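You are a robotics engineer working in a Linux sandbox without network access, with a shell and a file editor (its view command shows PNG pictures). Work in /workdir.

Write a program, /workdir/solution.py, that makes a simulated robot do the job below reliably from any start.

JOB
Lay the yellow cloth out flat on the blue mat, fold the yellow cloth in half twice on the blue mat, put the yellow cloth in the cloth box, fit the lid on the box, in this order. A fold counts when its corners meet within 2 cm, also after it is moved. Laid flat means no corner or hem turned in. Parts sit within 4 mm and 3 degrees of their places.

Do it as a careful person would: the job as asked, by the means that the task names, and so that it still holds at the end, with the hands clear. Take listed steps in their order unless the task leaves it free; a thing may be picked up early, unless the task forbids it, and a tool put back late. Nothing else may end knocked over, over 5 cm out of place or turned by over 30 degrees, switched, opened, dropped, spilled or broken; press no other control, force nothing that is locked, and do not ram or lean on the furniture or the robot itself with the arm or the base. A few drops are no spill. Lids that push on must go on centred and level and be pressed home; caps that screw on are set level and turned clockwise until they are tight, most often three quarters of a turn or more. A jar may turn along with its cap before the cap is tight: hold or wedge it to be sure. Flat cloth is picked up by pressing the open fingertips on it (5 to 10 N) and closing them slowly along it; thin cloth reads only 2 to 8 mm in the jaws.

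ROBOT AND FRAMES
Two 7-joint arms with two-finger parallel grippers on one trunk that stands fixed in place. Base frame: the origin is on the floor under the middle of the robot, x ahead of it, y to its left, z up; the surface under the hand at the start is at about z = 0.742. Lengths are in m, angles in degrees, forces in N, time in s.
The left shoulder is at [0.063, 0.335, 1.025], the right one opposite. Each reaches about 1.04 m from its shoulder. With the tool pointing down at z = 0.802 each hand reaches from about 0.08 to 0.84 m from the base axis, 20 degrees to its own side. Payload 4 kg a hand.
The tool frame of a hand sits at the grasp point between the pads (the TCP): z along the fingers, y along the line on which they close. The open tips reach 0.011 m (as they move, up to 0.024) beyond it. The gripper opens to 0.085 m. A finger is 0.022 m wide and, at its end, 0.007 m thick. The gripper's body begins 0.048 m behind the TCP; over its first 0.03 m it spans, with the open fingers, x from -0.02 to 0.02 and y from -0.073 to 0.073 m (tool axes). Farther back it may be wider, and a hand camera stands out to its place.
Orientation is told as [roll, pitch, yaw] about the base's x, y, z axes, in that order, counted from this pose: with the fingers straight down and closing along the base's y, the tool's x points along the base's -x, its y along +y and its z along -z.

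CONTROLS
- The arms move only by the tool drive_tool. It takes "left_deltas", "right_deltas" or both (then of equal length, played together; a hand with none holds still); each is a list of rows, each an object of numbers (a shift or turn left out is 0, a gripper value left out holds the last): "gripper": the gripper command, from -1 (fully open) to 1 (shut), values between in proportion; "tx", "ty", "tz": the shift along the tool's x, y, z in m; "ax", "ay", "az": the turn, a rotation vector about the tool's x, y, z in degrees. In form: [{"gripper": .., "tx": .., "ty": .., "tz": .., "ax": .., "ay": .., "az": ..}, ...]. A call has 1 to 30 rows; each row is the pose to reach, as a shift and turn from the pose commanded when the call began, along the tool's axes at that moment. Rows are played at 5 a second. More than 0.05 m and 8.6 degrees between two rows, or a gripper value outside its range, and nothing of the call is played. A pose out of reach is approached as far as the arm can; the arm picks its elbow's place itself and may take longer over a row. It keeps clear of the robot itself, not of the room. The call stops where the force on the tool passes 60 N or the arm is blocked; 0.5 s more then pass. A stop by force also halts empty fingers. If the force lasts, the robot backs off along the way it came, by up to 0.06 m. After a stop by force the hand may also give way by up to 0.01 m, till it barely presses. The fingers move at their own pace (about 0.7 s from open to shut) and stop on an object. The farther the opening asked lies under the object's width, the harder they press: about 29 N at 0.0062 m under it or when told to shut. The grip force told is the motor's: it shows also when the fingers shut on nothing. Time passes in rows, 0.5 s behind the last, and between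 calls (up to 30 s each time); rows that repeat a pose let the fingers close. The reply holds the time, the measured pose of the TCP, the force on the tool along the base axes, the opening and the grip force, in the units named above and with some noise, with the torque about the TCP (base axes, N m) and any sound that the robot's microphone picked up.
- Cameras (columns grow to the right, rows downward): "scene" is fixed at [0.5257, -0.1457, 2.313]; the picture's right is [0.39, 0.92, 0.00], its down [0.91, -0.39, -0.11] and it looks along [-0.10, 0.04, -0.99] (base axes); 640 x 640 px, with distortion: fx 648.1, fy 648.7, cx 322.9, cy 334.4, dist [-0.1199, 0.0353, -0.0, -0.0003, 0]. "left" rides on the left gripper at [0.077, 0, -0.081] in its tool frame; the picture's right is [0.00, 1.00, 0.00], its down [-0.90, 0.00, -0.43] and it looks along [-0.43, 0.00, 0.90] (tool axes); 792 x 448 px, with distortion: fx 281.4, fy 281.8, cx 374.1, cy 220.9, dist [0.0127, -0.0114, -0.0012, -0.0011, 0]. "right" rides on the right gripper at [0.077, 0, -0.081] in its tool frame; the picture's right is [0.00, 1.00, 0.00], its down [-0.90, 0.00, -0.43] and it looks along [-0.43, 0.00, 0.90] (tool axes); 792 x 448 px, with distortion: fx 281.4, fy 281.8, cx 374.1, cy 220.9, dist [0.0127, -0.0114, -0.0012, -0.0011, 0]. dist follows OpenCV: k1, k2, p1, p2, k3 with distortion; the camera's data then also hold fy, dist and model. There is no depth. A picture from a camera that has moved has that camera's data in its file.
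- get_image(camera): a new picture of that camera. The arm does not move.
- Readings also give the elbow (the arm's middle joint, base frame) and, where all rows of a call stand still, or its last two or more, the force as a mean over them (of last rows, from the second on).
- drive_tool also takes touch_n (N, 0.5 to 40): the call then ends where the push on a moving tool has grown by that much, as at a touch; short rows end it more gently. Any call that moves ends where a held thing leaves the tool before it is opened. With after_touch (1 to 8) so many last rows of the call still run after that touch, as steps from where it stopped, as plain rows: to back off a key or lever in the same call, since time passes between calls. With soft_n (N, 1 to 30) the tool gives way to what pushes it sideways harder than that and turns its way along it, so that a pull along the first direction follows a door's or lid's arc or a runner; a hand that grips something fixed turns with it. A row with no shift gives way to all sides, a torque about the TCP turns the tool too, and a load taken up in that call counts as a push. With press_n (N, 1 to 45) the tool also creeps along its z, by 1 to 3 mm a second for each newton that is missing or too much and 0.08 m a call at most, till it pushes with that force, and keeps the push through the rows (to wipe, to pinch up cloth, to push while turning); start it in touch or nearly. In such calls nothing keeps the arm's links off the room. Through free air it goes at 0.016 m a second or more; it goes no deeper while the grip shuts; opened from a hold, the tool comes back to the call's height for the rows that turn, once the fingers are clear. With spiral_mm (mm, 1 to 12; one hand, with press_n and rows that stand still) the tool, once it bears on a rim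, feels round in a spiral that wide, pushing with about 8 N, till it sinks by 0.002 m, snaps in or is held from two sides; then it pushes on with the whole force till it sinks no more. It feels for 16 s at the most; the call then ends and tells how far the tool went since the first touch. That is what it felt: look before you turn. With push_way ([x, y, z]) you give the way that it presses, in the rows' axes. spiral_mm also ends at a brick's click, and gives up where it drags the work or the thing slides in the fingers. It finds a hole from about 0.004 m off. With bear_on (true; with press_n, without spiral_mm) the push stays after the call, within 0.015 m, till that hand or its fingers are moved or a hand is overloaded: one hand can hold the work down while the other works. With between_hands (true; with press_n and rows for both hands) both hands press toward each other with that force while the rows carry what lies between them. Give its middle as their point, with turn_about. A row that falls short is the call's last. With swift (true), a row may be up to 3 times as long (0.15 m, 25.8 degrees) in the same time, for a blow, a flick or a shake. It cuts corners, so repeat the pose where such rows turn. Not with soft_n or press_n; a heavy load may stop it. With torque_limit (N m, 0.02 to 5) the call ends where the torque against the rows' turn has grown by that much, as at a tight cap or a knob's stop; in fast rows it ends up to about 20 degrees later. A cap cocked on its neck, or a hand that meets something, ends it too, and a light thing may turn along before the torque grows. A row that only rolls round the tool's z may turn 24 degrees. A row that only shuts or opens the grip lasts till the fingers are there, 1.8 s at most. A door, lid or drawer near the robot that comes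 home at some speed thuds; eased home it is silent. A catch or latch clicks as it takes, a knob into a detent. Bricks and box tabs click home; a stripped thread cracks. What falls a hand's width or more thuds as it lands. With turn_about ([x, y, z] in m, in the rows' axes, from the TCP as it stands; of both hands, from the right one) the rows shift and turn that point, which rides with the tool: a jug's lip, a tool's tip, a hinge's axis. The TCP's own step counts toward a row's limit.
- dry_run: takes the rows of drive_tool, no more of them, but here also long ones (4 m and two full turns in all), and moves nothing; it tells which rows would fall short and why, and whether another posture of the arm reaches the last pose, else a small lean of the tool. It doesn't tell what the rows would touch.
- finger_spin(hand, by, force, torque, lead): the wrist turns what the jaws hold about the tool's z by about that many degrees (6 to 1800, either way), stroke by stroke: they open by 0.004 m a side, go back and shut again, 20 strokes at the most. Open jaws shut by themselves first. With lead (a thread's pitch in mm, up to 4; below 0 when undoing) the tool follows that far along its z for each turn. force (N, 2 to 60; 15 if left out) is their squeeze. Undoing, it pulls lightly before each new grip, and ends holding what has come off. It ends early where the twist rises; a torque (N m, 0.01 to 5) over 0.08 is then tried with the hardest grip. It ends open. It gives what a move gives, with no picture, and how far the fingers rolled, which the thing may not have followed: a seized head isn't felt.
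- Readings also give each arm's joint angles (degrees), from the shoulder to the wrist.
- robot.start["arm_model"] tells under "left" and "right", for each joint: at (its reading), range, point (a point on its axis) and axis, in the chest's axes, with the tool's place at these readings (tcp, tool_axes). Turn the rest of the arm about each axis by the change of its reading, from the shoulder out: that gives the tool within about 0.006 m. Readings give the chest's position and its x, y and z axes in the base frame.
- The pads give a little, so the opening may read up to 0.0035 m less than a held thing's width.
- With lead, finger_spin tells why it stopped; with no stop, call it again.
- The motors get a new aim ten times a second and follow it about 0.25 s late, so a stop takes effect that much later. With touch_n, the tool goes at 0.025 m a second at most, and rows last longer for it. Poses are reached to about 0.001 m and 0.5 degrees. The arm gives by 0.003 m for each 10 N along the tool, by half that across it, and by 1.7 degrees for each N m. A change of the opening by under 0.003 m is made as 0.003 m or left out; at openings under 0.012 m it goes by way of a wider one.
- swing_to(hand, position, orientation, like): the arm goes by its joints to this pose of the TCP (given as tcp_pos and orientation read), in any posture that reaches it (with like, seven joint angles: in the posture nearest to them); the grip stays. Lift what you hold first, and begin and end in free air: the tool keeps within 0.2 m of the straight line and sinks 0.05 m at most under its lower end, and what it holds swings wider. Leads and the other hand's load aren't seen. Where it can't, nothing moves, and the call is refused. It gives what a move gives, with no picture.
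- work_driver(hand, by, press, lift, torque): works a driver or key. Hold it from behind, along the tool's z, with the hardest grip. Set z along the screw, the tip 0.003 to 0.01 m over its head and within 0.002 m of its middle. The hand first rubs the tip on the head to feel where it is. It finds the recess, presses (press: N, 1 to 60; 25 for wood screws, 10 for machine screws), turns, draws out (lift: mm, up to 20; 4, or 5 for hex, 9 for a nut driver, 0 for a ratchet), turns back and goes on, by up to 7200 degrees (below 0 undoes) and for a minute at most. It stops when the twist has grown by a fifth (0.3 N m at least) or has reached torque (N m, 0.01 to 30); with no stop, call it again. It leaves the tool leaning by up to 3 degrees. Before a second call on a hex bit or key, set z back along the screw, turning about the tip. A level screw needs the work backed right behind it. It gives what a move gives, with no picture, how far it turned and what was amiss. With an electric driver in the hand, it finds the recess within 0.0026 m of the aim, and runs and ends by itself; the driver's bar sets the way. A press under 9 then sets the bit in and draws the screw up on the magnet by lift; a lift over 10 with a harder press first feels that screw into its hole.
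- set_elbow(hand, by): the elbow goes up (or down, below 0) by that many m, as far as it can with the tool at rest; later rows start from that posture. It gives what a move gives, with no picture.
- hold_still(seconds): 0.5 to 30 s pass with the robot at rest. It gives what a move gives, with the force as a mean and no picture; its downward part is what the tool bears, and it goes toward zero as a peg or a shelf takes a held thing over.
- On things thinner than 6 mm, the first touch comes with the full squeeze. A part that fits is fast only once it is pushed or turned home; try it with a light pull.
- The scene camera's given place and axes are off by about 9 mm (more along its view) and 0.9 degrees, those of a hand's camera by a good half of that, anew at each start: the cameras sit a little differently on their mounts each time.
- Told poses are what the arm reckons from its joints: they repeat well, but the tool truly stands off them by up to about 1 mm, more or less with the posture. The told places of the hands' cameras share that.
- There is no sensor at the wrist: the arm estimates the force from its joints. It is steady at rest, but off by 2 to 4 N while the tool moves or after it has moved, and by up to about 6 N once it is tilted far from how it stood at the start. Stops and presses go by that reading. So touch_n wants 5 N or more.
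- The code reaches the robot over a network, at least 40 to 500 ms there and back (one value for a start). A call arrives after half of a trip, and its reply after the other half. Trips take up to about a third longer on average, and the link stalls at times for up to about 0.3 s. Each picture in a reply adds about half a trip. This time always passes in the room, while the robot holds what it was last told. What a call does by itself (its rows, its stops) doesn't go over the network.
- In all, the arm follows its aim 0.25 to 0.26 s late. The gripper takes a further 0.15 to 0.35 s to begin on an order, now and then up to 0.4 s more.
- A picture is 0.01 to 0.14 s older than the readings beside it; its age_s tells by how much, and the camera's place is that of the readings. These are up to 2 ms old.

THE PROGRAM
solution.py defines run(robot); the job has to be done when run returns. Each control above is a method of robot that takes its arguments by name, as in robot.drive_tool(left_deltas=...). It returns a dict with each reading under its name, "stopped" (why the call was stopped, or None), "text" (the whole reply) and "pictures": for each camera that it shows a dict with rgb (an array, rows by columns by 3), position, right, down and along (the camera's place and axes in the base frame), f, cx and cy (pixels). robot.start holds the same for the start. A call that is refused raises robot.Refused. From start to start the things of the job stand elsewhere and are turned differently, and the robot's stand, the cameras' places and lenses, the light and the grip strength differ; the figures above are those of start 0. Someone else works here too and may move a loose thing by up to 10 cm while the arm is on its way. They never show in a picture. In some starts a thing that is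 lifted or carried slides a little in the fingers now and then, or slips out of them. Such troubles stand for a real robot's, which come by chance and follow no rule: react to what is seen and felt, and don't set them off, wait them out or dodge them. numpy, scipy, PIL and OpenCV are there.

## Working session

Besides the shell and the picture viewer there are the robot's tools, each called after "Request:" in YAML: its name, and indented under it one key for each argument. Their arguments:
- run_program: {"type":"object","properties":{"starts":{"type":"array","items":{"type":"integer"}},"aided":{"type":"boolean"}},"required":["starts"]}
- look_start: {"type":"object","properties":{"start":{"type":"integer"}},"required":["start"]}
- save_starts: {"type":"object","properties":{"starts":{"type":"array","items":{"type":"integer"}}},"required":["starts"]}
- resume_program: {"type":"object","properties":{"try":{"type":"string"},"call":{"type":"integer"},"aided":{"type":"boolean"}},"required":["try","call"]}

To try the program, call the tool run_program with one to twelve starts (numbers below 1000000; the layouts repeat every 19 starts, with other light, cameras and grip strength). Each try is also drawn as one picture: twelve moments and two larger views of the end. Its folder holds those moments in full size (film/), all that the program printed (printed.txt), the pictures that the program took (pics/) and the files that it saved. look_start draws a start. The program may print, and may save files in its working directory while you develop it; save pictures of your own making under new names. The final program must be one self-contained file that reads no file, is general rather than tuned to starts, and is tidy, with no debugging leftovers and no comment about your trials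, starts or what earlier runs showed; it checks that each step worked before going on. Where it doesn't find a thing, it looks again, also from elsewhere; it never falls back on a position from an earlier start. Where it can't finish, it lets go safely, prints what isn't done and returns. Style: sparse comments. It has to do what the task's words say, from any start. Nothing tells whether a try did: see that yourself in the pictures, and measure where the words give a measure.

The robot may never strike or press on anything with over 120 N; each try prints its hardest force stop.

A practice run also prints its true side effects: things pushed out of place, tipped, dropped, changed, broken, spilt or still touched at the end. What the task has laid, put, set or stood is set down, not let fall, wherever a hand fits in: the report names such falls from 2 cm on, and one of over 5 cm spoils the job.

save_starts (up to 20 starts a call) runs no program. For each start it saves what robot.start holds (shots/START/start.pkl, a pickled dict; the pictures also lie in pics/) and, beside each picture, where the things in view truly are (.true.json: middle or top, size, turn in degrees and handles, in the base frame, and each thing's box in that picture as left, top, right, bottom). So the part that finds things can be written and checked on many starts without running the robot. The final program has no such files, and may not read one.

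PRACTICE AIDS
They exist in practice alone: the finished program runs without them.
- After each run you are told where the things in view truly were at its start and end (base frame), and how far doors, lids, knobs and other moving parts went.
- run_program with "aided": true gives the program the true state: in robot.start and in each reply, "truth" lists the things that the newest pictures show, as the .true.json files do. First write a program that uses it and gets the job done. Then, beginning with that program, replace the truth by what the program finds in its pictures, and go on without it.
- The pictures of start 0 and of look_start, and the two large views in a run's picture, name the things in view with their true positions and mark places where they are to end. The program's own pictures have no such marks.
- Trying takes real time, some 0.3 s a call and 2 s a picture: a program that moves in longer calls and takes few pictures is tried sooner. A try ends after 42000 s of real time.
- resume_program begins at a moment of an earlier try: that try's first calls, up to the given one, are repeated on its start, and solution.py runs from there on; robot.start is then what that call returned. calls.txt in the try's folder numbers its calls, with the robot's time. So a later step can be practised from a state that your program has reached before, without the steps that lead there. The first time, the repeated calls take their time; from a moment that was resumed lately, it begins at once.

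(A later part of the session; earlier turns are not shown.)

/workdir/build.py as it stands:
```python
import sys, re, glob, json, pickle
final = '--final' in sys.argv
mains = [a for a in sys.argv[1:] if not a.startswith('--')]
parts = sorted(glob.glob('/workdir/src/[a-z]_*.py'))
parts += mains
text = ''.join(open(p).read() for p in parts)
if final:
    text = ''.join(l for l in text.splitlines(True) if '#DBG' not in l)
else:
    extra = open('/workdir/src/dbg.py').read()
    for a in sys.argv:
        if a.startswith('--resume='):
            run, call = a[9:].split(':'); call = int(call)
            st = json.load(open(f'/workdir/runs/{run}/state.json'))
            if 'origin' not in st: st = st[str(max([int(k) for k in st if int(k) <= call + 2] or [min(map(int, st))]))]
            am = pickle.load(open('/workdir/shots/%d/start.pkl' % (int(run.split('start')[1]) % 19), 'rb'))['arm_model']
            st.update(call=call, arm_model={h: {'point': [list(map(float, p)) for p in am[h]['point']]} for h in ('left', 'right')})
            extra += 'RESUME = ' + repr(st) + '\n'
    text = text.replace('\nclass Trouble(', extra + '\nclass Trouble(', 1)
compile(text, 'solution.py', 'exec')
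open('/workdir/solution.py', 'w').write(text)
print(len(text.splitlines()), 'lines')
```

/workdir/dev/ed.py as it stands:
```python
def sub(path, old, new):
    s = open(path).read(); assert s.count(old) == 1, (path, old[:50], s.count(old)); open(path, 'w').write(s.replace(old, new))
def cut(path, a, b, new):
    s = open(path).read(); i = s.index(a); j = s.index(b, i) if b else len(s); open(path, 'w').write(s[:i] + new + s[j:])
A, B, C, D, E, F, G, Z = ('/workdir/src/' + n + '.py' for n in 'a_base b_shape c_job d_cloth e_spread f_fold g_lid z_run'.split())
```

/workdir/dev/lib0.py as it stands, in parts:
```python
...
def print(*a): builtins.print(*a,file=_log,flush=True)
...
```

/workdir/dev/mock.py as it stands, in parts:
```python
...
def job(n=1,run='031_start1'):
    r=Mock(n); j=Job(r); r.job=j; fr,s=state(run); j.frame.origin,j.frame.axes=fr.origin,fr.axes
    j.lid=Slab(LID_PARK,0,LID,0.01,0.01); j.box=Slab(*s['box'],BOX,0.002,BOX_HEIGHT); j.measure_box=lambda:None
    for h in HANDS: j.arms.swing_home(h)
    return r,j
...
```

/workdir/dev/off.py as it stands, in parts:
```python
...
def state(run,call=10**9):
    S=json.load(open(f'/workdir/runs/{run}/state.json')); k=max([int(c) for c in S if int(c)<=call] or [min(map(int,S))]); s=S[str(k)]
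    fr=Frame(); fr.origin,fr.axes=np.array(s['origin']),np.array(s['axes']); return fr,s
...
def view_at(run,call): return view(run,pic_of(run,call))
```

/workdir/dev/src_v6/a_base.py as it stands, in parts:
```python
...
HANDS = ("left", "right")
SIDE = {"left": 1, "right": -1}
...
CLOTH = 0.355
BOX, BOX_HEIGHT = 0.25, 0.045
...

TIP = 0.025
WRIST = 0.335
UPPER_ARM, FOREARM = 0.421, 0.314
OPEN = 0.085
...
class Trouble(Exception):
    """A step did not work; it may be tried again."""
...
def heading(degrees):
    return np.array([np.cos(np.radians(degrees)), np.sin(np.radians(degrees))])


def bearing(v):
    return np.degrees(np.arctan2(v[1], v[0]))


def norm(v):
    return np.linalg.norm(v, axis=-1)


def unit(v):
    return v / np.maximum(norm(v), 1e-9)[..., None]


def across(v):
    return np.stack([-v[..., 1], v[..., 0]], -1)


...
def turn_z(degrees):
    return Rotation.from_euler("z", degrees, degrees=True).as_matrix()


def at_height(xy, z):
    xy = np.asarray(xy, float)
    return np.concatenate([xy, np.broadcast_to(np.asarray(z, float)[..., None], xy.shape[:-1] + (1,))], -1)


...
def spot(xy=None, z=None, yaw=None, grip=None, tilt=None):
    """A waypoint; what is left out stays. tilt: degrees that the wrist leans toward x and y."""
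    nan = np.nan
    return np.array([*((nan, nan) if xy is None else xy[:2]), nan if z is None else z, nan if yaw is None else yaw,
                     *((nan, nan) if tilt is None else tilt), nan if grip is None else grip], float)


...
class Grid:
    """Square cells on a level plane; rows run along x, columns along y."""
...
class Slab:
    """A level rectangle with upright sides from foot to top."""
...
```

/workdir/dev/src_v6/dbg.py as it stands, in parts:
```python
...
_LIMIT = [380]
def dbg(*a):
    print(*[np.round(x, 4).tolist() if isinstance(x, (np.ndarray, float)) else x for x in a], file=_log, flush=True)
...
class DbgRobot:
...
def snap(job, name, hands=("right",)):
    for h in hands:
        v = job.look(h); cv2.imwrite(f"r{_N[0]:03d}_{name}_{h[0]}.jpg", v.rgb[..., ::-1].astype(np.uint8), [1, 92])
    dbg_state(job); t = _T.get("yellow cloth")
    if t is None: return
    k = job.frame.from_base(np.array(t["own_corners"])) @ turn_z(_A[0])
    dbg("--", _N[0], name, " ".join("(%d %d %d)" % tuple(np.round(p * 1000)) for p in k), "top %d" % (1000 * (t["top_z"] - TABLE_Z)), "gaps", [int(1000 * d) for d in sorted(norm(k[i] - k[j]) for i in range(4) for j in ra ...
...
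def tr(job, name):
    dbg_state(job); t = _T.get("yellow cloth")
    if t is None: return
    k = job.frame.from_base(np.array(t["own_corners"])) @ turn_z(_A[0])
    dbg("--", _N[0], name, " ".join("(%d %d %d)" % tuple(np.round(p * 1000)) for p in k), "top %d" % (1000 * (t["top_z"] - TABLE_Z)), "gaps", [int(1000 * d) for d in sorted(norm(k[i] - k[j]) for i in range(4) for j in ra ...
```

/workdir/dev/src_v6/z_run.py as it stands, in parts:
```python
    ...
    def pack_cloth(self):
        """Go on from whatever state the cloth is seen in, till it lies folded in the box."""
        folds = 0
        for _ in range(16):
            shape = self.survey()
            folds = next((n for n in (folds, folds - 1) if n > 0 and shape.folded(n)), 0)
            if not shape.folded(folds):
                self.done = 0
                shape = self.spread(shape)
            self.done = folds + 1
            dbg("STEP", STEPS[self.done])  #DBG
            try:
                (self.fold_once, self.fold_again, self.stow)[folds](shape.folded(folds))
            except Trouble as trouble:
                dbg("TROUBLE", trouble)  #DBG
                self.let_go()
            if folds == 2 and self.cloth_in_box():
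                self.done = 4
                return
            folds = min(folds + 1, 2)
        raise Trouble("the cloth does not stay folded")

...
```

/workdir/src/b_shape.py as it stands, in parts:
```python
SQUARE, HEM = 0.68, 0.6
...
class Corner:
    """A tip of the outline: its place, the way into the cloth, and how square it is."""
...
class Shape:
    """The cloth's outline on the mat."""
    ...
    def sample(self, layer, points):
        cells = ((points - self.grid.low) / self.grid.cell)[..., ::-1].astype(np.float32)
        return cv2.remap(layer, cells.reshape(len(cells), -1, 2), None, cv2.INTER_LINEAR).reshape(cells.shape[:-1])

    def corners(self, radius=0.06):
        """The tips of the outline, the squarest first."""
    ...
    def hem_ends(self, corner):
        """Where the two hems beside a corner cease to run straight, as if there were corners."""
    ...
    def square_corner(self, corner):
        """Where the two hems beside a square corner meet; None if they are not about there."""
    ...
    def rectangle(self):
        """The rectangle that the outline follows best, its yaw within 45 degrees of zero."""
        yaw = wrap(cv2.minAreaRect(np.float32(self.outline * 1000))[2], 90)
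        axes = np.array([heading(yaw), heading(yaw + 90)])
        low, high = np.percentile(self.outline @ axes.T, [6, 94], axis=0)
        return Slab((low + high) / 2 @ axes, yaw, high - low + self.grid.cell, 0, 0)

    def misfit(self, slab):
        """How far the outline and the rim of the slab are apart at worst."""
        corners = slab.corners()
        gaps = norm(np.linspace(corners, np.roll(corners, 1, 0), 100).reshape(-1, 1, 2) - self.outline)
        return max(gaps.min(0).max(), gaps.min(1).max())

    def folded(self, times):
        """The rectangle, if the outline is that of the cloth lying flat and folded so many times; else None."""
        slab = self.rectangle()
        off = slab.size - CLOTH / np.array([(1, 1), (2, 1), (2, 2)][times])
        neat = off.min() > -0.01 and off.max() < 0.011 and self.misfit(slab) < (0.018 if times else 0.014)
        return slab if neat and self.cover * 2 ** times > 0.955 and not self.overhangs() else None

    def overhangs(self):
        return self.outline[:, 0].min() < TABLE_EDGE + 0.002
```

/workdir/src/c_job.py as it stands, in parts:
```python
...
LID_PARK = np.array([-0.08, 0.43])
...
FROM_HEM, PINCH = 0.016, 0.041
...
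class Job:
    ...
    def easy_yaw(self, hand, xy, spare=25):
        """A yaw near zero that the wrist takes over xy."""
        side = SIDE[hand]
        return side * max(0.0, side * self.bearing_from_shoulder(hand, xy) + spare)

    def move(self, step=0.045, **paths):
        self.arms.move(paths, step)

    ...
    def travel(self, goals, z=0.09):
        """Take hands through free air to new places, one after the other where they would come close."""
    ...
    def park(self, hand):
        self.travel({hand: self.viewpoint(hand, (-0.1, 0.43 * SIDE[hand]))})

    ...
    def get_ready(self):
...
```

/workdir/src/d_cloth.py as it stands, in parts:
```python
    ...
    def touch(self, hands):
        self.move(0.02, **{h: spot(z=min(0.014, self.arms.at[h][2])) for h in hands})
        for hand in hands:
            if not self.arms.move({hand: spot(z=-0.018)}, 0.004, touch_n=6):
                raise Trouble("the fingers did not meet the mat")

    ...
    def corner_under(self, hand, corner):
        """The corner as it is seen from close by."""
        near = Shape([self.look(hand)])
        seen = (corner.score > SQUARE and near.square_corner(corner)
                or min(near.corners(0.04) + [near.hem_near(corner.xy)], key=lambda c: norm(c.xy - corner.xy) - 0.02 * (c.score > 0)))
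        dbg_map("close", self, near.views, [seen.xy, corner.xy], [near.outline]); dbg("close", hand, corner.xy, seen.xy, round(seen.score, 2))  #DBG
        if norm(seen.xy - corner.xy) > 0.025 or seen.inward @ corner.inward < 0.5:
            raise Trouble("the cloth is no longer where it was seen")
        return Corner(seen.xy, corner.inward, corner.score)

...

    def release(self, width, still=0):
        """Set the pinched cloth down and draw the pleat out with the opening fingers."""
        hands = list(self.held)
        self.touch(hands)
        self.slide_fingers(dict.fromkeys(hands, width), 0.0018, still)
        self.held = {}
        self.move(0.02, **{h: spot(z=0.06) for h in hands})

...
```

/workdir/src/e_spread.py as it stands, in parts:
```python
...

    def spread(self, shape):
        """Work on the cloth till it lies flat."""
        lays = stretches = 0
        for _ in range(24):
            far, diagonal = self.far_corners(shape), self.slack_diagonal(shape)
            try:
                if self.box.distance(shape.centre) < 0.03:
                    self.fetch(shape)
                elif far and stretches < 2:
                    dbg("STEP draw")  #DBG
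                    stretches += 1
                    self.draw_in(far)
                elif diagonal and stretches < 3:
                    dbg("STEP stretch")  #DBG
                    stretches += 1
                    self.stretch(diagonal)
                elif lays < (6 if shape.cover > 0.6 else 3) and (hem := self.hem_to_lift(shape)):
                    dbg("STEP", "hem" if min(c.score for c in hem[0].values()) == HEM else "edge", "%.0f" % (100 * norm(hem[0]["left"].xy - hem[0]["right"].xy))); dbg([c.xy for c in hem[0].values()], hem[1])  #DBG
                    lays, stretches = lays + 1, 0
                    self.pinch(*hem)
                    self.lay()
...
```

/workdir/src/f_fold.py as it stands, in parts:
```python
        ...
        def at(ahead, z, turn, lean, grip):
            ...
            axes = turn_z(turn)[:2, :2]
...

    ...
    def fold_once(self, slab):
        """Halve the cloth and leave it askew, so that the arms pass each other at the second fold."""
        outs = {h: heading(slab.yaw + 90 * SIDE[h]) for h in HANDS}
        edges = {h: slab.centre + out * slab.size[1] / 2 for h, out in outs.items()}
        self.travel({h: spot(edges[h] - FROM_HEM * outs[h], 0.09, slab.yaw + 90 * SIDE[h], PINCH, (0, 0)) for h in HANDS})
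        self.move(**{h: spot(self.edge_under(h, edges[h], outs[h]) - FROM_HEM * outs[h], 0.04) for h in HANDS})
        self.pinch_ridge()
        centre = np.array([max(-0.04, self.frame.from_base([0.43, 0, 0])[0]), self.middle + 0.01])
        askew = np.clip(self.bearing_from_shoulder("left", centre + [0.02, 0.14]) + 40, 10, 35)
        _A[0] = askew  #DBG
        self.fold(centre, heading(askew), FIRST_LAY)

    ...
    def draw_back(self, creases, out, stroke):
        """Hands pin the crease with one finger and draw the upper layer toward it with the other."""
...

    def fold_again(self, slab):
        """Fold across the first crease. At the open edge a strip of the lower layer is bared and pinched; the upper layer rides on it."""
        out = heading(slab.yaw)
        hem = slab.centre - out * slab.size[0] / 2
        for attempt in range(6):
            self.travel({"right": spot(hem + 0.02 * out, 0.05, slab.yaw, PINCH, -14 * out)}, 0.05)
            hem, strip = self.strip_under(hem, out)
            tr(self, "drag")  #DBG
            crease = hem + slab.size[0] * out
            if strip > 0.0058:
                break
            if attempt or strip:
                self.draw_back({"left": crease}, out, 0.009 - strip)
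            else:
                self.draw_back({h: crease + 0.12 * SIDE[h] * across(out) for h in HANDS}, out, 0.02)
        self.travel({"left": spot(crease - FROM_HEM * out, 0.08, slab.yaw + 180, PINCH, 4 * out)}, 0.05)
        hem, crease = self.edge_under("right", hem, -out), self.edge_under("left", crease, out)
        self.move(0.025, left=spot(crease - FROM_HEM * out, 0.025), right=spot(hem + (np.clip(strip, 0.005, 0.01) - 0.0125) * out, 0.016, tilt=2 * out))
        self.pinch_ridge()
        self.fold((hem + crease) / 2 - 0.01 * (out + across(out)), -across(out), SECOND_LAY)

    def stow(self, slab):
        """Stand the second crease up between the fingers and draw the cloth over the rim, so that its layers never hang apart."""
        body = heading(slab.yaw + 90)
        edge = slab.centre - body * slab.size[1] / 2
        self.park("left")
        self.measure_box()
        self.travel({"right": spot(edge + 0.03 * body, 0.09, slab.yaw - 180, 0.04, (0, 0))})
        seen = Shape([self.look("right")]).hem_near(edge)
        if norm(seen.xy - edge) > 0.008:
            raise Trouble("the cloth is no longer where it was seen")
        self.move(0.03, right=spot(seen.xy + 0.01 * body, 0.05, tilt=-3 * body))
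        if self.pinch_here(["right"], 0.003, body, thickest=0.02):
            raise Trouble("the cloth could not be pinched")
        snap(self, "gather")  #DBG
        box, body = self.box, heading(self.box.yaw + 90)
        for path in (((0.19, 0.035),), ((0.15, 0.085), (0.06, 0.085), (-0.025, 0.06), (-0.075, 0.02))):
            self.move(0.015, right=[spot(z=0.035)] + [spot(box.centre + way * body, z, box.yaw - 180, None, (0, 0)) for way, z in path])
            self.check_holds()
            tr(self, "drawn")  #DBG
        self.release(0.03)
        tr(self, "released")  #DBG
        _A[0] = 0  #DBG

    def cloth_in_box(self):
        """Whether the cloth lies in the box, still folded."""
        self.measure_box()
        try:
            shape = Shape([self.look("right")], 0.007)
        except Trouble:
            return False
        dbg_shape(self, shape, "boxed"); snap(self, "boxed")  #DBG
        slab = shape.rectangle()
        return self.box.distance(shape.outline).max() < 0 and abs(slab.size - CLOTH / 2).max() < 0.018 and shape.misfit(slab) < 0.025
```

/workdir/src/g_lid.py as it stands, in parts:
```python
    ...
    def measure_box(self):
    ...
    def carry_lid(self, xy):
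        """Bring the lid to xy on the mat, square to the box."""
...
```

```bash
cd /workdir && for s in 0 1 2 4 6 8 9 11 13 14 15 17; do echo "== $s"; awk '/STEP the second fold/{p=1} p&&/STRIP|^edge r|GRIP|MISS|drag|pinch \(/{print} /^-- .* up/{p=0}' runs/059_start$s/log.txt | sed -e 's/ top.*gaps/ gaps/' | grep -v "^-- .*drag" | cut -c1-130 | head -14; done
```

```text
== 0
STRIP [-1, -1, 0] [] 1
STRIP [15, 16, 18] [4, 4, 4, 3, 2, 2, 2, 2] 10
STRIP [-1, 0, 2] [7, 8, 8, 7, 7, 7, 7, 6, 5, 5, 5] 22
edge right [0.0001, 0.1796, -0.1801]
GRIP 0 l:1.6/29 r:1.6/29
-- 202 pinch (-98 -106 1) (-92 -100 2) (-98 212 5) (-97 214 1) gaps [4, 8]
== 1
STRIP [2, 2, 2] [] 1
STRIP [17, 17, 18] [2, 2, 2, 2, 2, 2, 2] 7
STRIP [0, 0, 1] [6, 6, 6, 6, 5, 5, 5, 5, 5, 5] 20
STRIP [0, 0, 1] [7, 7, 7, 6, 6, 6, 6, 6, 6, 5] 10
edge right [0.0001, 0.1783, -0.1802]
GRIP 0 l:1.5/31 r:2.0/10
-- 292 pinch (-104 -97 1) (-94 -88 1) (-101 220 1) (-97 216 8) gaps [8, 13]
== 2
STRIP [2, 2, 2] [] 0
STRIP [18, 21, 19] [2, 2, 2] 1
STRIP [-1, -1, -1] [6, 7, 7, 8, 11, 12, 11, 9, 6, 6, 6, 6] 15
edge right [0.0004, 0.1762, -0.1809]
GRIP 0 l:1.6/33 r:1.6/33
-- 233 pinch (-97 -96 1) (-91 221 2) (-92 228 1) (-100 -95 1) gaps [2, 7]
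== 4
STRIP [3, 3, 4] [] 0
STRIP [19, 16, 17] [2, 2, 3, 3, 3, 3] 6
STRIP [1, 0, 1] [5, 6, 6, 6, 7, 7, 7, 8, 9, 10, 9, 9] 15
edge right [0.0005, 0.1764, -0.176]
GRIP 0 l:1.5/29 r:0.0/23
MISS ['right']
GRIP 0 r:1.5/29
-- 148 pinch (-91 221 4) (-107 -80 1) (-100 -97 2) (-94 222 1) gaps [4, 19]
== 6
STRIP [2, 2, 3] [] 2
STRIP [8, 7, 8] [11, 11, 12, 12, 12, 12, 12, 12, 11, 12, 12, 11] 17
edge right [0.0011, 0.1766, -0.1812]
GRIP 0 l:1.6/30 r:1.6/30
-- 138 pinch (-82 -88 3) (-91 -91 1) (-82 229 4) (-67 229 2) gaps [9, 15]
== 8
STRIP [3, 4, 3] [] 0
STRIP [16, 14, 12] [2, 3, 4, 5, 5, 4, 5, 5, 6, 6, 7] 13
STRIP [3, 0, -1] [2, 2, 4, 4, 5, 5, 5, 5, 5, 6, 6, 6] 12
STRIP [3, 1, -1] [3, 4, 4, 5, 7, 6, 7, 7, 7, 7, 8] 16
edge right [0.0005, 0.1822, -0.1755]
GRIP 0 l:2.1/21 r:2.1/20
-- 286 pinch (-75 -106 6) (-76 213 2) (-87 213 1) (-74 -111 6) gaps [4, 11]
== 9
STRIP [1, 1, 2] [] 0
STRIP [13, 14, 15] [5, 5, 5, 5, 5, 5, 5, 5, 5, 6, 5, 5] 20
STRIP [-1, 0, 2] [6, 6, 6, 6, 7, 7, 7, 7, 7, 9, 8, 8] 21
edge right [0.0003, 0.1775, -0.1775]
GRIP 0 l:1.7/34 r:0.0/28
MISS ['right']
GRIP 0 r:1.4/34
-- 293 pinch (-98 205 2) (-89 -86 3) (-100 -86 1) (-104 204 1) gaps [5, 10]
STRIP [0, 1, 0] [] 0
STRIP [9, 12, 15] [] 1
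STRIP [2, 5, 6] [3, 4] 1
== 11
STRIP [3, 3, 2] [] 0
STRIP [12, 14, 16] [9, 8, 8, 7, 7, 6, 5, 5, 5, 5] 19
edge right [0.0005, 0.1789, -0.1846]
GRIP 0 l:1.6/35 r:0.0/28
MISS ['right']
GRIP 0 r:1.6/34
-- 184 pinch (-94 -94 10) (-95 -82 10) (-99 226 1) (-106 207 2) gaps [12, 21]
== 13
STRIP [0, 0, 0] [] 0
STRIP [24, 24, 25] [] 0
STRIP [1, 1, 2] [4, 4, 5, 6, 5, 6, 7, 6, 4, 4, 4] 13
STRIP [0, 0, 0] [5, 5, 7, 7, 6, 7, 8, 7, 5, 5, 5, 5] 17
STRIP [1, 0, 1] [5, 6, 8, 8, 7, 8, 9, 8, 6, 6, 6, 6] 22
edge right [0.001, 0.179, -0.1777]
GRIP 0 l:4.0/4 r:1.5/39
GRIP 1 l:4.4/6
GRIP 2 l:3.6/13
-- 355 pinch (-82 224 1) (-86 -97 10) (-86 -95 10) (-74 205 1) gaps [2, 20]
== 14
STRIP [3, 3, 2] [] 1
STRIP [15, 13, 11] [7, 8, 8, 9, 9, 9, 10, 11, 12, 12, 13, 13] 20
edge right [0.0007, 0.1808, -0.1783]
GRIP 0 l:1.6/45 r:1.2/45
-- 197 pinch (-98 -94 2) (-106 -92 1) (-110 219 1) (-92 215 2) gaps [8, 19]
== 15
STRIP [2, 2, 2] [] 1
STRIP [12, 12, 14] [8, 7, 7, 7, 8, 8, 8, 8, 8, 7, 7, 6] 16
edge right [0.0006, 0.1809, -0.1824]
GRIP 0 l:1.6/39 r:1.6/39
-- 209 pinch (-88 228 1) (-82 217 15) (-88 -101 2) (-98 -92 8) gaps [14, 18]
== 17
STRIP [2, 2, 3] [] 1
STRIP [17, 18, 17] [2, 3, 3, 3] 2
STRIP [1, 1, 0] [4, 4, 5, 5, 5, 6, 6, 6, 6, 6, 5, 6] 14
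STRIP [1, 2, 0] [5, 6, 7, 7, 7, 8, 9, 7, 7, 8, 8, 8] 19
edge right [0.0006, 0.1761, -0.1743]
GRIP 0 l:1.4/26 r:1.1/26
-- 153 pinch (-100 -102 1) (-98 224 1) (-93 220 2) (-101 -97 5) gaps [6, 6]
STRIP [3, 2, 3] [] 0
```

```bash
cd /workdir && cat dev/off.py && cat > dev/qs.py <<'E'
# qs.py RUN..: quartered states: outline spans near the open corner against the true spread of the corners
import sys,re; sys.path.insert(0,'/workdir/dev')
from off import *
for d in sorted(sum((glob.glob(f'/workdir/runs/{r}_*') for r in sys.argv[1:]),[])):
    run=os.path.basename(d); L=open(d+'/log.txt').read().split('\n')
    for i,l in enumerate(L):
        m=re.match(r'\[(\d+)\] (survey|boxed) cover (\S+) rect (\S+)x(\S+) yaw (\S+) misfit (\S+)',l)
        if not m or 'TRUE' not in L[i+1] or float(m[3])>0.3 or float(m[7])>0.03: continue
        n=int(m[1]); k=np.array(eval(re.search(r'\[\[.*\]\]',L[i+1])[0]))
        try: sh=Shape([view_at(run,n-1),view_at(run,n)]) if m[2]=='survey' else Shape([view_at(run,n)],0.007)
        except Exception as e: continue
        r=sh.rectangle(); R=turn_z(r.yaw)[:2,:2]; o=(sh.outline-r.centre)@R*1000; k[:,:2]=(k[:,:2]-r.centre)@R; k*=1000
        md=lambda ax,s,c:np.median(o[(abs(o[:,1-ax]-c)<12)&(o[:,ax]*s>0),ax])
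        x0,x1,y0,y1=md(0,-1,60),md(0,1,60),md(1,-1,-60),md(1,1,-60)
        G=max(norm(a-b) for a in k for b in k); k=k[np.argsort(k[:,2],kind='stable')]
        print(f'{run[:3]}:{run[9:]:>2}:{n} {m[2][0]} sx %.0f (%.0f) sy %.0f (%.0f) mis %2.0f | dx %2.0f dy %2.0f dz %2.0f G %2.0f |'%(x1-x0,md(0,1,-60)-md(0,-1,-60),y1-y0,md(1,1,60)-md(1,-1,60),1000*float(m[7]),*np.ptp(k,axis=0),G),' '.join('(%d %d)'%(p[0]-x0,y1-p[1]) for p in k))
E
python3 build.py && python3 dev/qs.py 050 051 052 053 054 059 062 063
```

```text
# offline helpers: load the sources, a run's state and its pictures
import glob,json,re,sys,types,os
src=''.join(open(f).read() for f in sorted(glob.glob('/workdir/src/[a-z]_*.py')))
src='\n'.join(l for l in src.split('\n') if '#DBG' not in l)
exec(compile(src,'src','exec'))
def state(run,call=10**9):
    S=json.load(open(f'/workdir/runs/{run}/state.json')); k=max([int(c) for c in S if int(c)<=call] or [min(map(int,S))]); s=S[str(k)]
    fr=Frame(); fr.origin,fr.axes=np.array(s['origin']),np.array(s['axes']); return fr,s
def view(run,name):
    fr,s=state(run); cam=name.split('_')[1]
    p=json.load(open(f'/workdir/runs/{run}/pics/{name}.json')); p['rgb']=cv2.imread(f'/workdir/runs/{run}/pics/{name}.png')[...,::-1]
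    return View(p,fr,np.array(s['mounts'][cam]),cam if cam!='scene' else None)
def pic_of(run,call):
    calls=[x.split() for x in open(f'/workdir/runs/{run}/calls.txt') if x[0].isdigit()]
    pics=sorted((p for p in glob.glob(f'/workdir/runs/{run}/pics/*.png') if '/000_' not in p),key=lambda p:int(os.path.basename(p).split('_')[0]))
    ks=[int(x[0]) for x in calls if x[3].startswith('get_image')][-len(pics):]
    return os.path.basename(pics[max(i for i,k in enumerate(ks) if k<=call)])[:-4]
def view_at(run,call): return view(run,pic_of(run,call))
1515 lines
050:12:214 b sx 181 (180) sy 182 (172) mis 17 | dx 14 dy  8 dz  7 G 16 | (0 7) (5 1) (10 1) (13 9)
051:12:214 b sx 182 (180) sy 180 (176) mis 16 | dx  9 dy 19 dz  5 G 21 | (7 0) (9 -2) (11 0) (2 16)
052:12:207 b sx 180 (179) sy 180 (175) mis 16 | dx 12 dy 18 dz  5 G 22 | (11 0) (7 0) (11 0) (0 18)
053:12:204 b sx 178 (172) sy 178 (176) mis 14 | dx  3 dy  3 dz  7 G  8 | (6 2) (3 0) (6 1) (3 3)
numpy/_core/fromnumeric.py:3860: RuntimeWarning: Mean of empty slice.
  return _methods._mean(a, axis=axis, dtype=dtype,
numpy/_core/_methods.py:144: RuntimeWarning: invalid value encountered in scalar divide
  ret = ret.dtype.type(ret / rcount)
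Traceback (most recent call last):
  File "/workdir/dev/qs.py", line 16, in <module>
    print(f'{run[:3]}:{run[9:]:>2}:{n} {m[2][0]} sx %.0f (%.0f) sy %.0f (%.0f) mis %2.0f | dx %2.0f dy %2.0f dz %2.0f G %2.0f |'%(x1-x0,md(0,1,-60)-md(0,-1,-60),y1-y0,md(1,1,60)-md(1,-1,60),1000*float(m[7]),*np.ptp(k,axis=0),G),' '.join('(%d %d)'%(p[0]-x0,y1-p[1]) for p in k))
                                                                                                                                                                                                                                    ~~~~~~~~^^^^^^^^^^^^^^^^^^^^^^^^^^^^^^^^^^^^^^^^
  File "/workdir/dev/qs.py", line 16, in <genexpr>
    print(f'{run[:3]}:{run[9:]:>2}:{n} {m[2][0]} sx %.0f (%.0f) sy %.0f (%.0f) mis %2.0f | dx %2.0f dy %2.0f dz %2.0f G %2.0f |'%(x1-x0,md(0,1,-60)-md(0,-1,-60),y1-y0,md(1,1,60)-md(1,-1,60),1000*float(m[7]),*np.ptp(k,axis=0),G),' '.join('(%d %d)'%(p[0]-x0,y1-p[1]) for p in k))
                                                                                                                                                                                                                                             ~~~~~~~~~^~~~~~~~~~~~~~~~~~
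ValueError: cannot convert float NaN to integer
```

```bash
cd /workdir && sed -i "s/'(%d %d)'%(p\[0\]-x0/'(%.0f %.0f)'%(p[0]-x0/" dev/qs.py && python3 dev/qs.py 054 059 062 063 2>/dev/null
```

```text
054:10:263 s sx 82 (74) sy nan (nan) mis 28 | dx 43 dy 348 dz  1 G 348 | (30 nan) (34 nan) (73 nan) (43 nan)
054:12:190 s sx 179 (176) sy 182 (176) mis 11 | dx  8 dy 18 dz  9 G 19 | (4 0) (1 19) (9 3) (8 7)
054:12:211 b sx 180 (180) sy 194 (181) mis 16 | dx 13 dy 23 dz 10 G 24 | (7 -0) (4 19) (-1 23) (12 9)
054: 3:335 s sx 186 (177) sy 181 (181) mis 10 | dx 14 dy 10 dz  3 G 17 | (2 2) (15 5) (15 1) (1 10)
054: 3:356 b sx 186 (174) sy 180 (180) mis 16 | dx 10 dy 18 dz  3 G 21 | (2 2) (9 5) (11 2) (1 20)
054: 7:246 s sx 185 (176) sy 177 (177) mis 11 | dx 14 dy  9 dz  3 G 17 | (12 11) (10 4) (-2 2) (1 4)
054: 7:267 b sx 182 (175) sy 179 (172) mis 12 | dx  9 dy 14 dz  4 G 16 | (8 5) (6 -0) (-1 14) (-1 2)
059: 0:210 s sx 179 (179) sy 176 (175) mis  6 | dx 19 dy  6 dz  5 G 19 | (0 3) (19 5) (0 2) (7 -1)
059: 0:231 b sx 181 (175) sy 176 (179) mis  8 | dx 22 dy 18 dz  6 G 30 | (4 0) (20 -1) (4 1) (-3 18)
059: 1:299 s sx 183 (179) sy 175 (178) mis 11 | dx 18 dy 15 dz  8 G 22 | (17 6) (0 3) (19 16) (7 1)
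059: 1:320 b sx 178 (180) sy 178 (180) mis  5 | dx 16 dy 15 dz 10 G 22 | (10 2) (16 15) (-0 -0) (6 2)
059:11:191 s sx 183 (180) sy 177 (179) mis 12 | dx 42 dy 18 dz  2 G 45 | (40 -1) (24 16) (2 -1) (-3 13)
059:11:212 b sx 182 (179) sy 191 (174) mis 22 | dx 16 dy 34 dz  3 G 38 | (13 -1) (4 -1) (-4 34) (2 -0)
059:13:362 s sx 179 (175) sy 175 (174) mis  5 | dx 27 dy 16 dz  6 G 32 | (-1 2) (10 2) (9 6) (26 18)
059:14:205 s sx 182 (180) sy 186 (179) mis 11 | dx 24 dy 33 dz 11 G 40 | (4 25) (27 1) (4 -2) (3 31)
059:14:226 b sx 182 (175) sy 172 (176) mis 17 | dx 27 dy 11 dz  6 G 28 | (3 8) (27 1) (0 9) (3 -2)
059:15:216 s sx 177 (177) sy 177 (179) mis  8 | dx 21 dy  3 dz 15 G 22 | (0 1) (22 3) (9 2) (12 4)
059:15:237 b sx 182 (174) sy 180 (178) mis  9 | dx  8 dy 17 dz 15 G 23 | (-0 1) (8 2) (6 2) (6 17)
059: 2:240 s sx 179 (180) sy 177 (179) mis  9 | dx 19 dy  4 dz  2 G 19 | (18 3) (9 0) (-1 -1) (4 0)
059: 2:261 b sx 179 (178) sy 180 (171) mis 14 | dx 12 dy  5 dz  3 G 13 | (5 4) (1 1) (-0 -1) (12 5)
059: 4:155 s sx 179 (174) sy 180 (175) mis  7 | dx  7 dy 20 dz  4 G 21 | (1 17) (7 -1) (1 2) (7 -3)
059: 4:176 b sx 178 (174) sy 182 (174) mis  9 | dx  5 dy  7 dz  5 G  9 | (2 5) (6 -1) (2 0) (0 6)
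059: 6:145 s sx 189 (180) sy 177 (181) mis 11 | dx 19 dy  9 dz  1 G 20 | (20 6) (14 -2) (1 2) (10 0)
059: 6:166 b sx 184 (178) sy 180 (173) mis 13 | dx 10 dy 17 dz  3 G 17 | (11 3) (8 0) (2 4) (9 17)
059: 8:293 s sx 185 (176) sy 177 (183) mis 14 | dx 28 dy  8 dz  1 G 29 | (27 8) (-1 -0) (20 2) (7 2)
059: 9:300 s sx 206 (180) sy 183 (178) mis 21 | dx 47 dy 28 dz  0 G 53 | (0 23) (44 1) (34 -1) (-3 27)
062: 6:161 s sx 182 (182) sy 177 (176) mis  8 | dx  9 dy 12 dz  3 G 12 | (8 10) (8 -2) (1 1) (10 1)
062: 6:182 b sx 180 (179) sy 196 (176) mis 23 | dx  3 dy 38 dz  3 G 39 | (6 9) (5 -1) (2 4) (2 38)
063: 6:145 s sx 178 (183) sy 178 (177) mis 10 | dx  9 dy 18 dz  3 G 18 | (3 16) (6 -2) (11 1) (2 3)
```

```bash
cd /workdir && ls runs/063_start6/*top* && cat > /tmp/t.py <<'E'
import sys; sys.path.insert(0,'/workdir/dev')
from off import *
run='063_start6'; fr,s=state(run); box=Slab(*s['box'],BOX,0,0); T=[]
for f in sorted(glob.glob(f'/workdir/runs/{run}/r*top*')):
    n=int(os.path.basename(f)[1:4]); v=view_at(run,n)
    c=box.corners()[1]; g=Grid(c+[0,-0.15],c+[0.15,0],0.0004)
    T.append(v.sample(at_height(g.xy,0.007))[0][...,::-1])
cv2.imwrite('/tmp/a.png',np.hstack(T))
E
python3 /tmp/t.py; grep -a "^--" runs/063_start6/log.txt | tail -8
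```

```text
runs/063_start6/r164_top_r.jpg
runs/063_start6/r170_top_r.jpg
runs/063_start6/r176_top_r.jpg
-- 162 released (-210 -219 5) (-205 -212 5) (-208 -216 7) (-199 -221 8) top 29 gaps [10, 10]
-- 164 top (-127 -275 5) (-125 -268 5) (-127 -271 7) (-117 -274 8) top 29 gaps [4, 4, 8, 10, 10, 10]
-- shift [-0.0103, 0.006]
-- 168 tidied (-138 -271 5) (-137 -263 5) (-137 -267 7) (-128 -267 8) top 30 gaps [9, 10]
-- 170 top (-138 -271 5) (-137 -263 5) (-137 -267 7) (-128 -267 8) top 30 gaps [4, 4, 7, 9, 9, 10]
-- shift [-0.0095, 0.004]
-- 174 tidied (-148 -268 5) (-148 -261 5) (-148 -264 7) (-141 -265 8) top 30 gaps [8, 8]
-- 176 top (-148 -268 5) (-148 -261 5) (-148 -264 7) (-141 -265 8) top 30 gaps [3, 4, 6, 7, 8, 8][ WARN:0@0.508] global loadsave.cpp:1063 imwrite_ Unsupported depth image for selected encoder is fallbacked to CV_8U.
```

View /tmp/a.png

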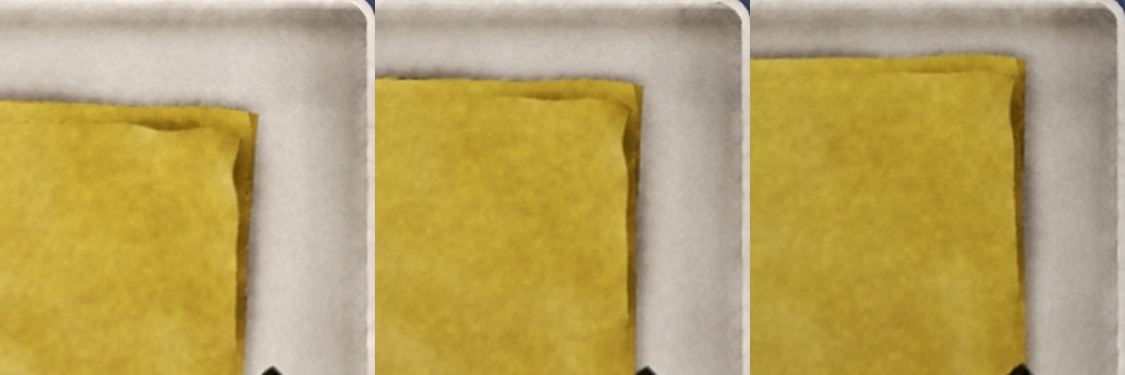

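```bash
cd /workdir && grep -a -n -A8 "STEP hem 27" runs/059_start2/log.txt | grep -av "^[0-9]*-    #" | cut -c1-260 | head -8; cat > /tmp/t.py <<'E'
import sys; sys.path.insert(0,'/workdir/dev')
from off import *
run='059_start2'
sh=Shape([view_at(run,72),view_at(run,73)])
for c in sh.corners():
    if c.score>SQUARE:
        print(c.xy,[ (e.xy.round(3),round(bearing(e.inward))) for e in sh.hem_ends(c)])
for n in (75,76):
    s=Shape([view_at(run,n)]); print([(c.xy.round(3),round(bearing(c.inward))) for c in s.corners(0.04)])
ims=[cv2.imread(f) for f in sorted(glob.glob(f'/workdir/runs/{run}/m07[356]*'))]
cv2.imwrite('/tmp/a.png',np.hstack([i[:,:660] for i in ims]))
E
python3 /tmp/t.py
```

```text
88:STEP hem 27
89-[array([-0.1775,  0.236 ]), array([0.0065, 0.04  ])] {'left': Hold(yaw=np.float64(141.86753480143193), tilt=array([-0.,  0.]), inset=array([-0.01839243, -0.05139765]), carry=np.float64(98.676274123924), cost=np.float64(25.205764474354403)), 'right': Hold(ya
92-close left [-0.1775, 0.236] [-0.1775, 0.236] 0.0
93-TROUBLE the cloth is no longer where it was seen
--
104:STEP hem 27
105-[array([-0.1775,  0.236 ]), array([0.0045, 0.04  ])] {'left': Hold(yaw=np.float64(121.56636963754949), tilt=array([-0.,  0.]), inset=array([-0.01866234, -0.05130026]), carry=np.float64(78.68746603421096), cost=np.float64(26.787520379473428)), 'right': Hold
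108-close left [-0.1775, 0.236] [-0.1755, 0.236] 0.0
[-0.1395 -0.15  ] [(array([-0.138, -0.09 ]), -149), (array([-0.204, -0.142]), 27)]
[0.0065 0.04  ] [(array([-0.178,  0.236]), -93), (array([-0.14 , -0.094]), 91)]
[(array([-0.206,  0.27 ]), -86)]
[(array([-0.206,  0.27 ]), -86)]
```

View /tmp/a.png

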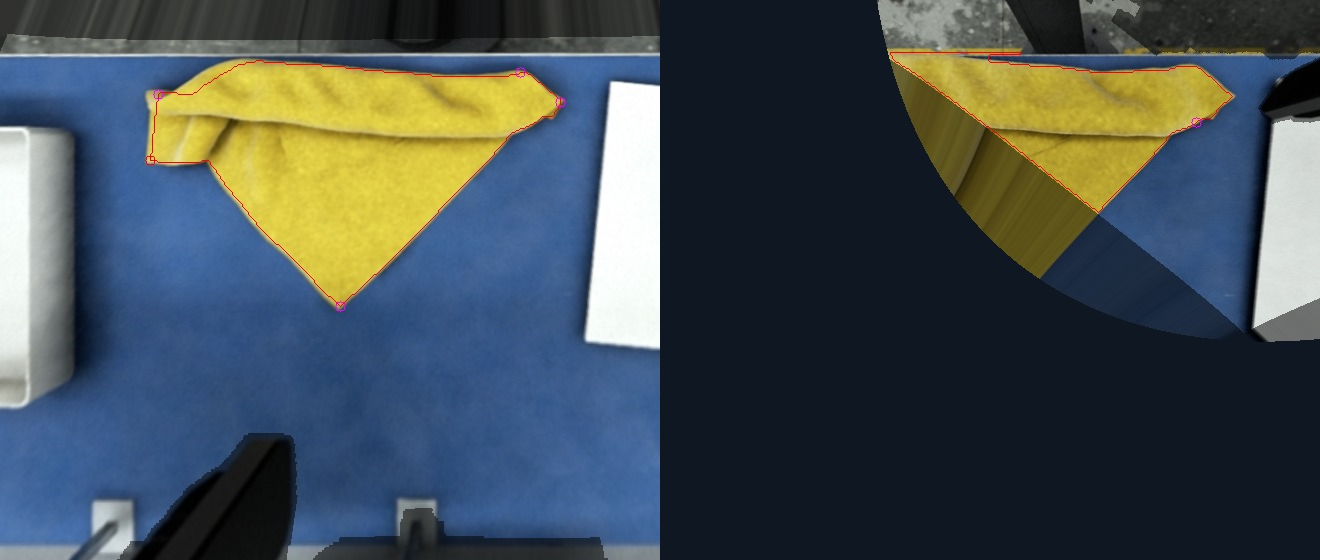

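```bash
cd /workdir && cp -r src dev/src_v7 && cat > /tmp/e.py <<'E'
import sys; sys.path.insert(0,'dev')
from ed import *
sub(D,"seen.inward @ corner.inward < 0.5:","seen.inward @ corner.inward < (0.5 if seen.score else 0):")
cut(B,"    def folded(self, times):","    def overhangs",'''    def dog_ears(self):
        """The corners of a rectangular outline whose tips are turned in."""
        slab = self.rectangle()
        corners = [self.square_corner(c) or c for c in (Corner(xy, unit(slab.centre - xy), 1.0) for xy in slab.corners())]
        return [c for c in corners if ((self.outline - c.xy) @ c.inward).min() > 0.0077]

    def about_folded(self, times, misfit):
        """Whether the outline is about that of the cloth lying flat and folded so many times."""
        slab = self.rectangle()
        off = slab.size - CLOTH / np.array([(1, 1), (2, 1), (2, 2)][times])
        return abs(off).max() < 0.0105 and self.misfit(slab) < misfit and self.cover * 2 ** times > 0.955 and not self.overhangs()

    def folded(self, times):
        return self.about_folded(times, 0.018) if times else self.about_folded(0, 0.014) and not self.dog_ears()

''')
sub(Z,"(shape.folded(folds))","(shape.rectangle())")
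sub(E,'''    def spread(self, shape):''','''    def brush(self, corner):
        """Sweep a turned-in tip outward, with the shut fingers just clear of the cloth, and press it flat."""
        hand = "left" if corner.xy[1] > self.middle else "right"
        start, end = (corner.xy + depth * corner.inward for depth in (0.07, 0.012))
        self.travel({hand: spot(start, 0.06, self.easy_yaw(hand, start, 10), 0, (0, 0))})
        self.touch([hand])
        self.move(0.008, **{hand: [spot(z=self.arms.at[hand][2] + 0.0015), spot(end)]})
        tr(self, "swept")  #DBG
        self.touch([hand])
        self.move(0.02, **{hand: spot(z=0.06)})
        tr(self, "pressed")  #DBG

    def spread(self, shape):''')
sub(E,'''                elif diagonal and stretches < 3:''','''                elif shape.about_folded(0, 0.03) and shape.dog_ears() and stretches < 3:
                    dbg("STEP brush")  #DBG
                    stretches += 1
                    self.brush(min(shape.dog_ears(), key=lambda c: c.xy[0]))
                elif diagonal and stretches < 3:''')
sub(F,"edges[h], outs[h]) - FROM_HEM * outs[h], 0.04)","edges[h], outs[h]) - FROM_HEM * outs[h] - 0.0025 * heading(slab.yaw), 0.04)")
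sub(F,'''            if strip > 0.0058:
                break
            if attempt or strip:
                self.draw_back({"left": crease}, out, 0.009 - strip)
            else:
                self.draw_back({h: crease + 0.12 * SIDE[h] * across(out) for h in HANDS}, out, 0.02)
''','''            if strip > 0.0074:
                break
            if strip > 0.0058:
                self.draw_back({"left": crease}, out, 0.011 - strip)
            else:
                self.draw_back({h: crease + 0.12 * SIDE[h] * across(out) for h in HANDS}, out, 0.018 - 1.8 * strip)
''')
sub(F,"(np.clip(strip, 0.005, 0.01) - 0.0125) * out","(np.clip(strip - 0.0035, 0.004, 0.007) - FINGER / 2) * out")
sub(A,"TIP = 0.025\n","TIP, FINGER = 0.025, 0.022\n")
sub(F,'''        self.park("left")
        self.measure_box()
        self.travel({"right": spot(edge''','''        self.park("left")
        self.top_view(slab)
        self.measure_box()
        self.travel({"right": spot(edge''')
sub(F,'''    def stow(self, slab):''','''    def top_view(self, slab):
        self.travel({"right": spot(slab.corners()[1] + 0.035 * heading(slab.yaw - 45), 0.075, slab.yaw - 45, OPEN, (0, 0))})
        snap(self, "top")  #DBG

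    def stow(self, slab):''')
sub(F,'''        slab = shape.rectangle()
        return self.box''','''        slab = shape.rectangle()
        self.top_view(slab)
        return self.box''')
sub(D,'''    def release(self, width, still=0):''','''    def release(self, width):''')
sub(D,"0.0018, still)","0.0018)")
E
python3 /tmp/e.py && python3 build.py && cat dev/mock.py && python3 dev/mock.py | tail
```

```text
1545 lines
# smoke test with a kinematic robot and drawn pictures of a flat polygon
import sys; sys.path.insert(0,'/workdir/dev')
import off; from off import *
import pickle, traceback
class Refused(Exception): pass
class Mock:
    Refused=Refused
    def __init__(s,n):
        s.start=pickle.load(open(f'/workdir/shots/{n}/start.pkl','rb')); s.r=dict(s.start); s.calls=0
    def pose(s,h): return np.array(s.r[h+'_tcp_pos'],float),Rotation.from_euler('xyz',s.r[h+'_orientation'],degrees=True).as_matrix()@DOWN
    def put(s,h,p,R): s.r[h+'_tcp_pos']=p; s.r[h+'_orientation']=Rotation.from_matrix(R@DOWN).as_euler('xyz',degrees=True)
    def drive_tool(s,**k):
        s.calls+=1; s.r['stopped']=None; s.r['text']=''
        for h in HANDS:
            rows=k.get(h+'_deltas')
            if not rows: continue
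            assert len(rows)<=30
            p,R=s.pose(h); lp,lR=p,R
            for row in rows:
                v=np.array([row.get(x,0) for x in ('tx','ty','tz','ax','ay','az')]); assert np.isfinite(v).all()
                q,Q=p+R@v[:3],R@Rotation.from_rotvec(v[3:],degrees=True).as_matrix()
                if norm(q-lp)>0.05 or Rotation.from_matrix(lR.T@Q).magnitude()>np.radians(8.6): raise Refused('row too long')
                lp,lR=q,Q; s.put(h,q,Q)
                if 'gripper' in row: s.r[h+'_grip_width']=max(0.004,(1-row['gripper'])/2*OPEN)
                if 'touch_n' in k and (q+TIP*Q[:,2])[2]<TABLE_Z: s.r['stopped']='as was asked'; break
        return dict(s.r)
    def hold_still(s,**k): return dict(s.r)
    def swing_to(s,hand,position,orientation,like): s.r[hand+'_tcp_pos']=position; s.r[hand+'_orientation']=orientation; return dict(s.r)
    def get_image(s,camera):
        p,R=s.pose(camera); pic=dict(s.start['pictures'][camera])
        pic.update(position=p+R@[0.077,0,-0.081],right=R@[0,1,0],down=R@[-0.9026,0,-0.4305],along=R@[-0.4305,0,0.9026],dist=np.zeros(5))
        v=View(pic,s.job.frame,np.zeros(6)); u,w=np.meshgrid(np.arange(792),np.arange(448))
        xy=v.land(np.stack([(u-v.centre[0])/v.focal[0],(w-v.centre[1])/v.focal[1],u*0+1],-1),0)
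        m=np.zeros((1400,1400),np.uint8); cv2.fillPoly(m,[np.int32(s.poly*1000+700)],1)
        ins=cv2.remap(m,np.float32(xy*1000+700),None,cv2.INTER_NEAREST)>0
        pic['rgb']=np.where(ins[...,None],[200,170,40],[40,70,130]); return {'pictures':{camera:pic}}
def job(n=1,run='031_start1'):
    r=Mock(n); j=Job(r); r.job=j; fr,s=state(run); j.frame.origin,j.frame.axes=fr.origin,fr.axes
    j.lid=Slab(LID_PARK,0,LID,0.01,0.01); j.box=Slab(*s['box'],BOX,0.002,BOX_HEIGHT); j.measure_box=lambda:None
    for h in HANDS: j.arms.swing_home(h)
    return r,j
if __name__=='__main__':
    sq=lambda c,yaw,size: Slab(c,yaw,size,0,0).corners()
    for name,poly,f in (('spread',sq((-0.03,0.03),10,0.33),lambda j:j.spread(j.survey())),('spread2',sq((-0.03,0.03),40,(0.15,0.3)),lambda j:j.open_out(j.survey())),
        ('fetch',sq((-0.05,-0.34),0,0.18),lambda j:j.fetch(j.survey())),('f1',sq((-0.03,0.03),3,0.35),lambda j:j.fold_once(j.survey().folded(0))),
        ('f2',sq((-0.03,0.03),20,(0.178,0.35)),lambda j:j.fold_again(j.survey().folded(1))),('stow',sq((-0.03,0.03),20,0.178),lambda j:j.stow(j.survey().folded(2))),('w',sq((0,0),0,0.2),lambda j:j.withdraw())):
        r,j=job(); r.poly=poly
        try: f(j); print(name,'ok',r.calls)
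        except Trouble as t: print(name,'trouble',t,r.calls); j.let_go()
        except Exception: print(name); traceback.print_exc()
spread trouble the cloth does not lie flat 223
spread2 ok 31
fetch ok 9
f1
f2
stow
w ok 7Traceback (most recent call last):
  File "/workdir/dev/mock.py", line 48, in <module>
    try: f(j); print(name,'ok',r.calls)
         ~^^^
  File "/workdir/dev/mock.py", line 45, in <lambda>
    ('fetch',sq((-0.05,-0.34),0,0.18),lambda j:j.fetch(j.survey())),('f1',sq((-0.03,0.03),3,0.35),lambda j:j.fold_once(j.survey().folded(0))),
                                                                                                           ~~~~~~~~~~~^^^^^^^^^^^^^^^^^^^^^^
  File "src", line 1135, in fold_once
AttributeError: 'bool' object has no attribute 'yaw'
Traceback (most recent call last):
  File "/workdir/dev/mock.py", line 48, in <module>
    try: f(j); print(name,'ok',r.calls)
         ~^^^
  File "/workdir/dev/mock.py", line 46, in <lambda>
    ('f2',sq((-0.03,0.03),20,(0.178,0.35)),lambda j:j.fold_again(j.survey().folded(1))),('stow',sq((-0.03,0.03),20,0.178),lambda j:j.stow(j.survey().folded(2))),('w',sq((0,0),0,0.2),lambda j:j.withdraw())):
                                                    ~~~~~~~~~~~~^^^^^^^^^^^^^^^^^^^^^^
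  File "src", line 1165, in fold_again
AttributeError: 'bool' object has no attribute 'yaw'
Traceback (most recent call last):
  File "/workdir/dev/mock.py", line 48, in <module>
    try: f(j); print(name,'ok',r.calls)
         ~^^^
  File "/workdir/dev/mock.py", line 46, in <lambda>
    ('f2',sq((-0.03,0.03),20,(0.178,0.35)),lambda j:j.fold_again(j.survey().folded(1))),('stow',sq((-0.03,0.03),20,0.178),lambda j:j.stow(j.survey().folded(2))),('w',sq((0,0),0,0.2),lambda j:j.withdraw())):
                                                                                                                                   ~~~~~~^^^^^^^^^^^^^^^^^^^^^^
  File "src", line 1188, in stow
AttributeError: 'bool' object has no attribute 'yaw'
```

```bash
cd /workdir && sed -i 's/\.folded([012])/.rectangle()/g' dev/mock.py && python3 dev/mock.py | tail; cat > dev/x29.py <<'E'

def run(robot):
    robot = DbgRobot(robot); job = Job(robot); _LIMIT[0] = 420
    try:
        job.get_ready(); job.carry_lid(LID_PARK)
        while True:
            job.pack_cloth(); dbg("STEP packed")
    except Exception:
        dbg(_tb.format_exc()); print(_tb.format_exc()[-40:])
E
python3 build.py dev/x29.py
```

```text
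spread trouble the cloth does not lie flat 223
spread2 ok 31
fetch ok 9
f1 ok 14
f2 trouble the cloth is no longer where it was seen 38
stow ok 17
w ok 7
1554 lines
```

```bash
cd /workdir && cat > /tmp/e.py <<'E'
import sys; sys.path.insert(0,'dev')
from ed import *
sub(F,'''0.018 - 1.8 * strip)
''','''0.018 - 1.8 * strip)
        else:
            raise Trouble("the lower layer does not show")
''')
E
python3 /tmp/e.py && python3 build.py dev/x29.py
```

```text
1556 lines
```

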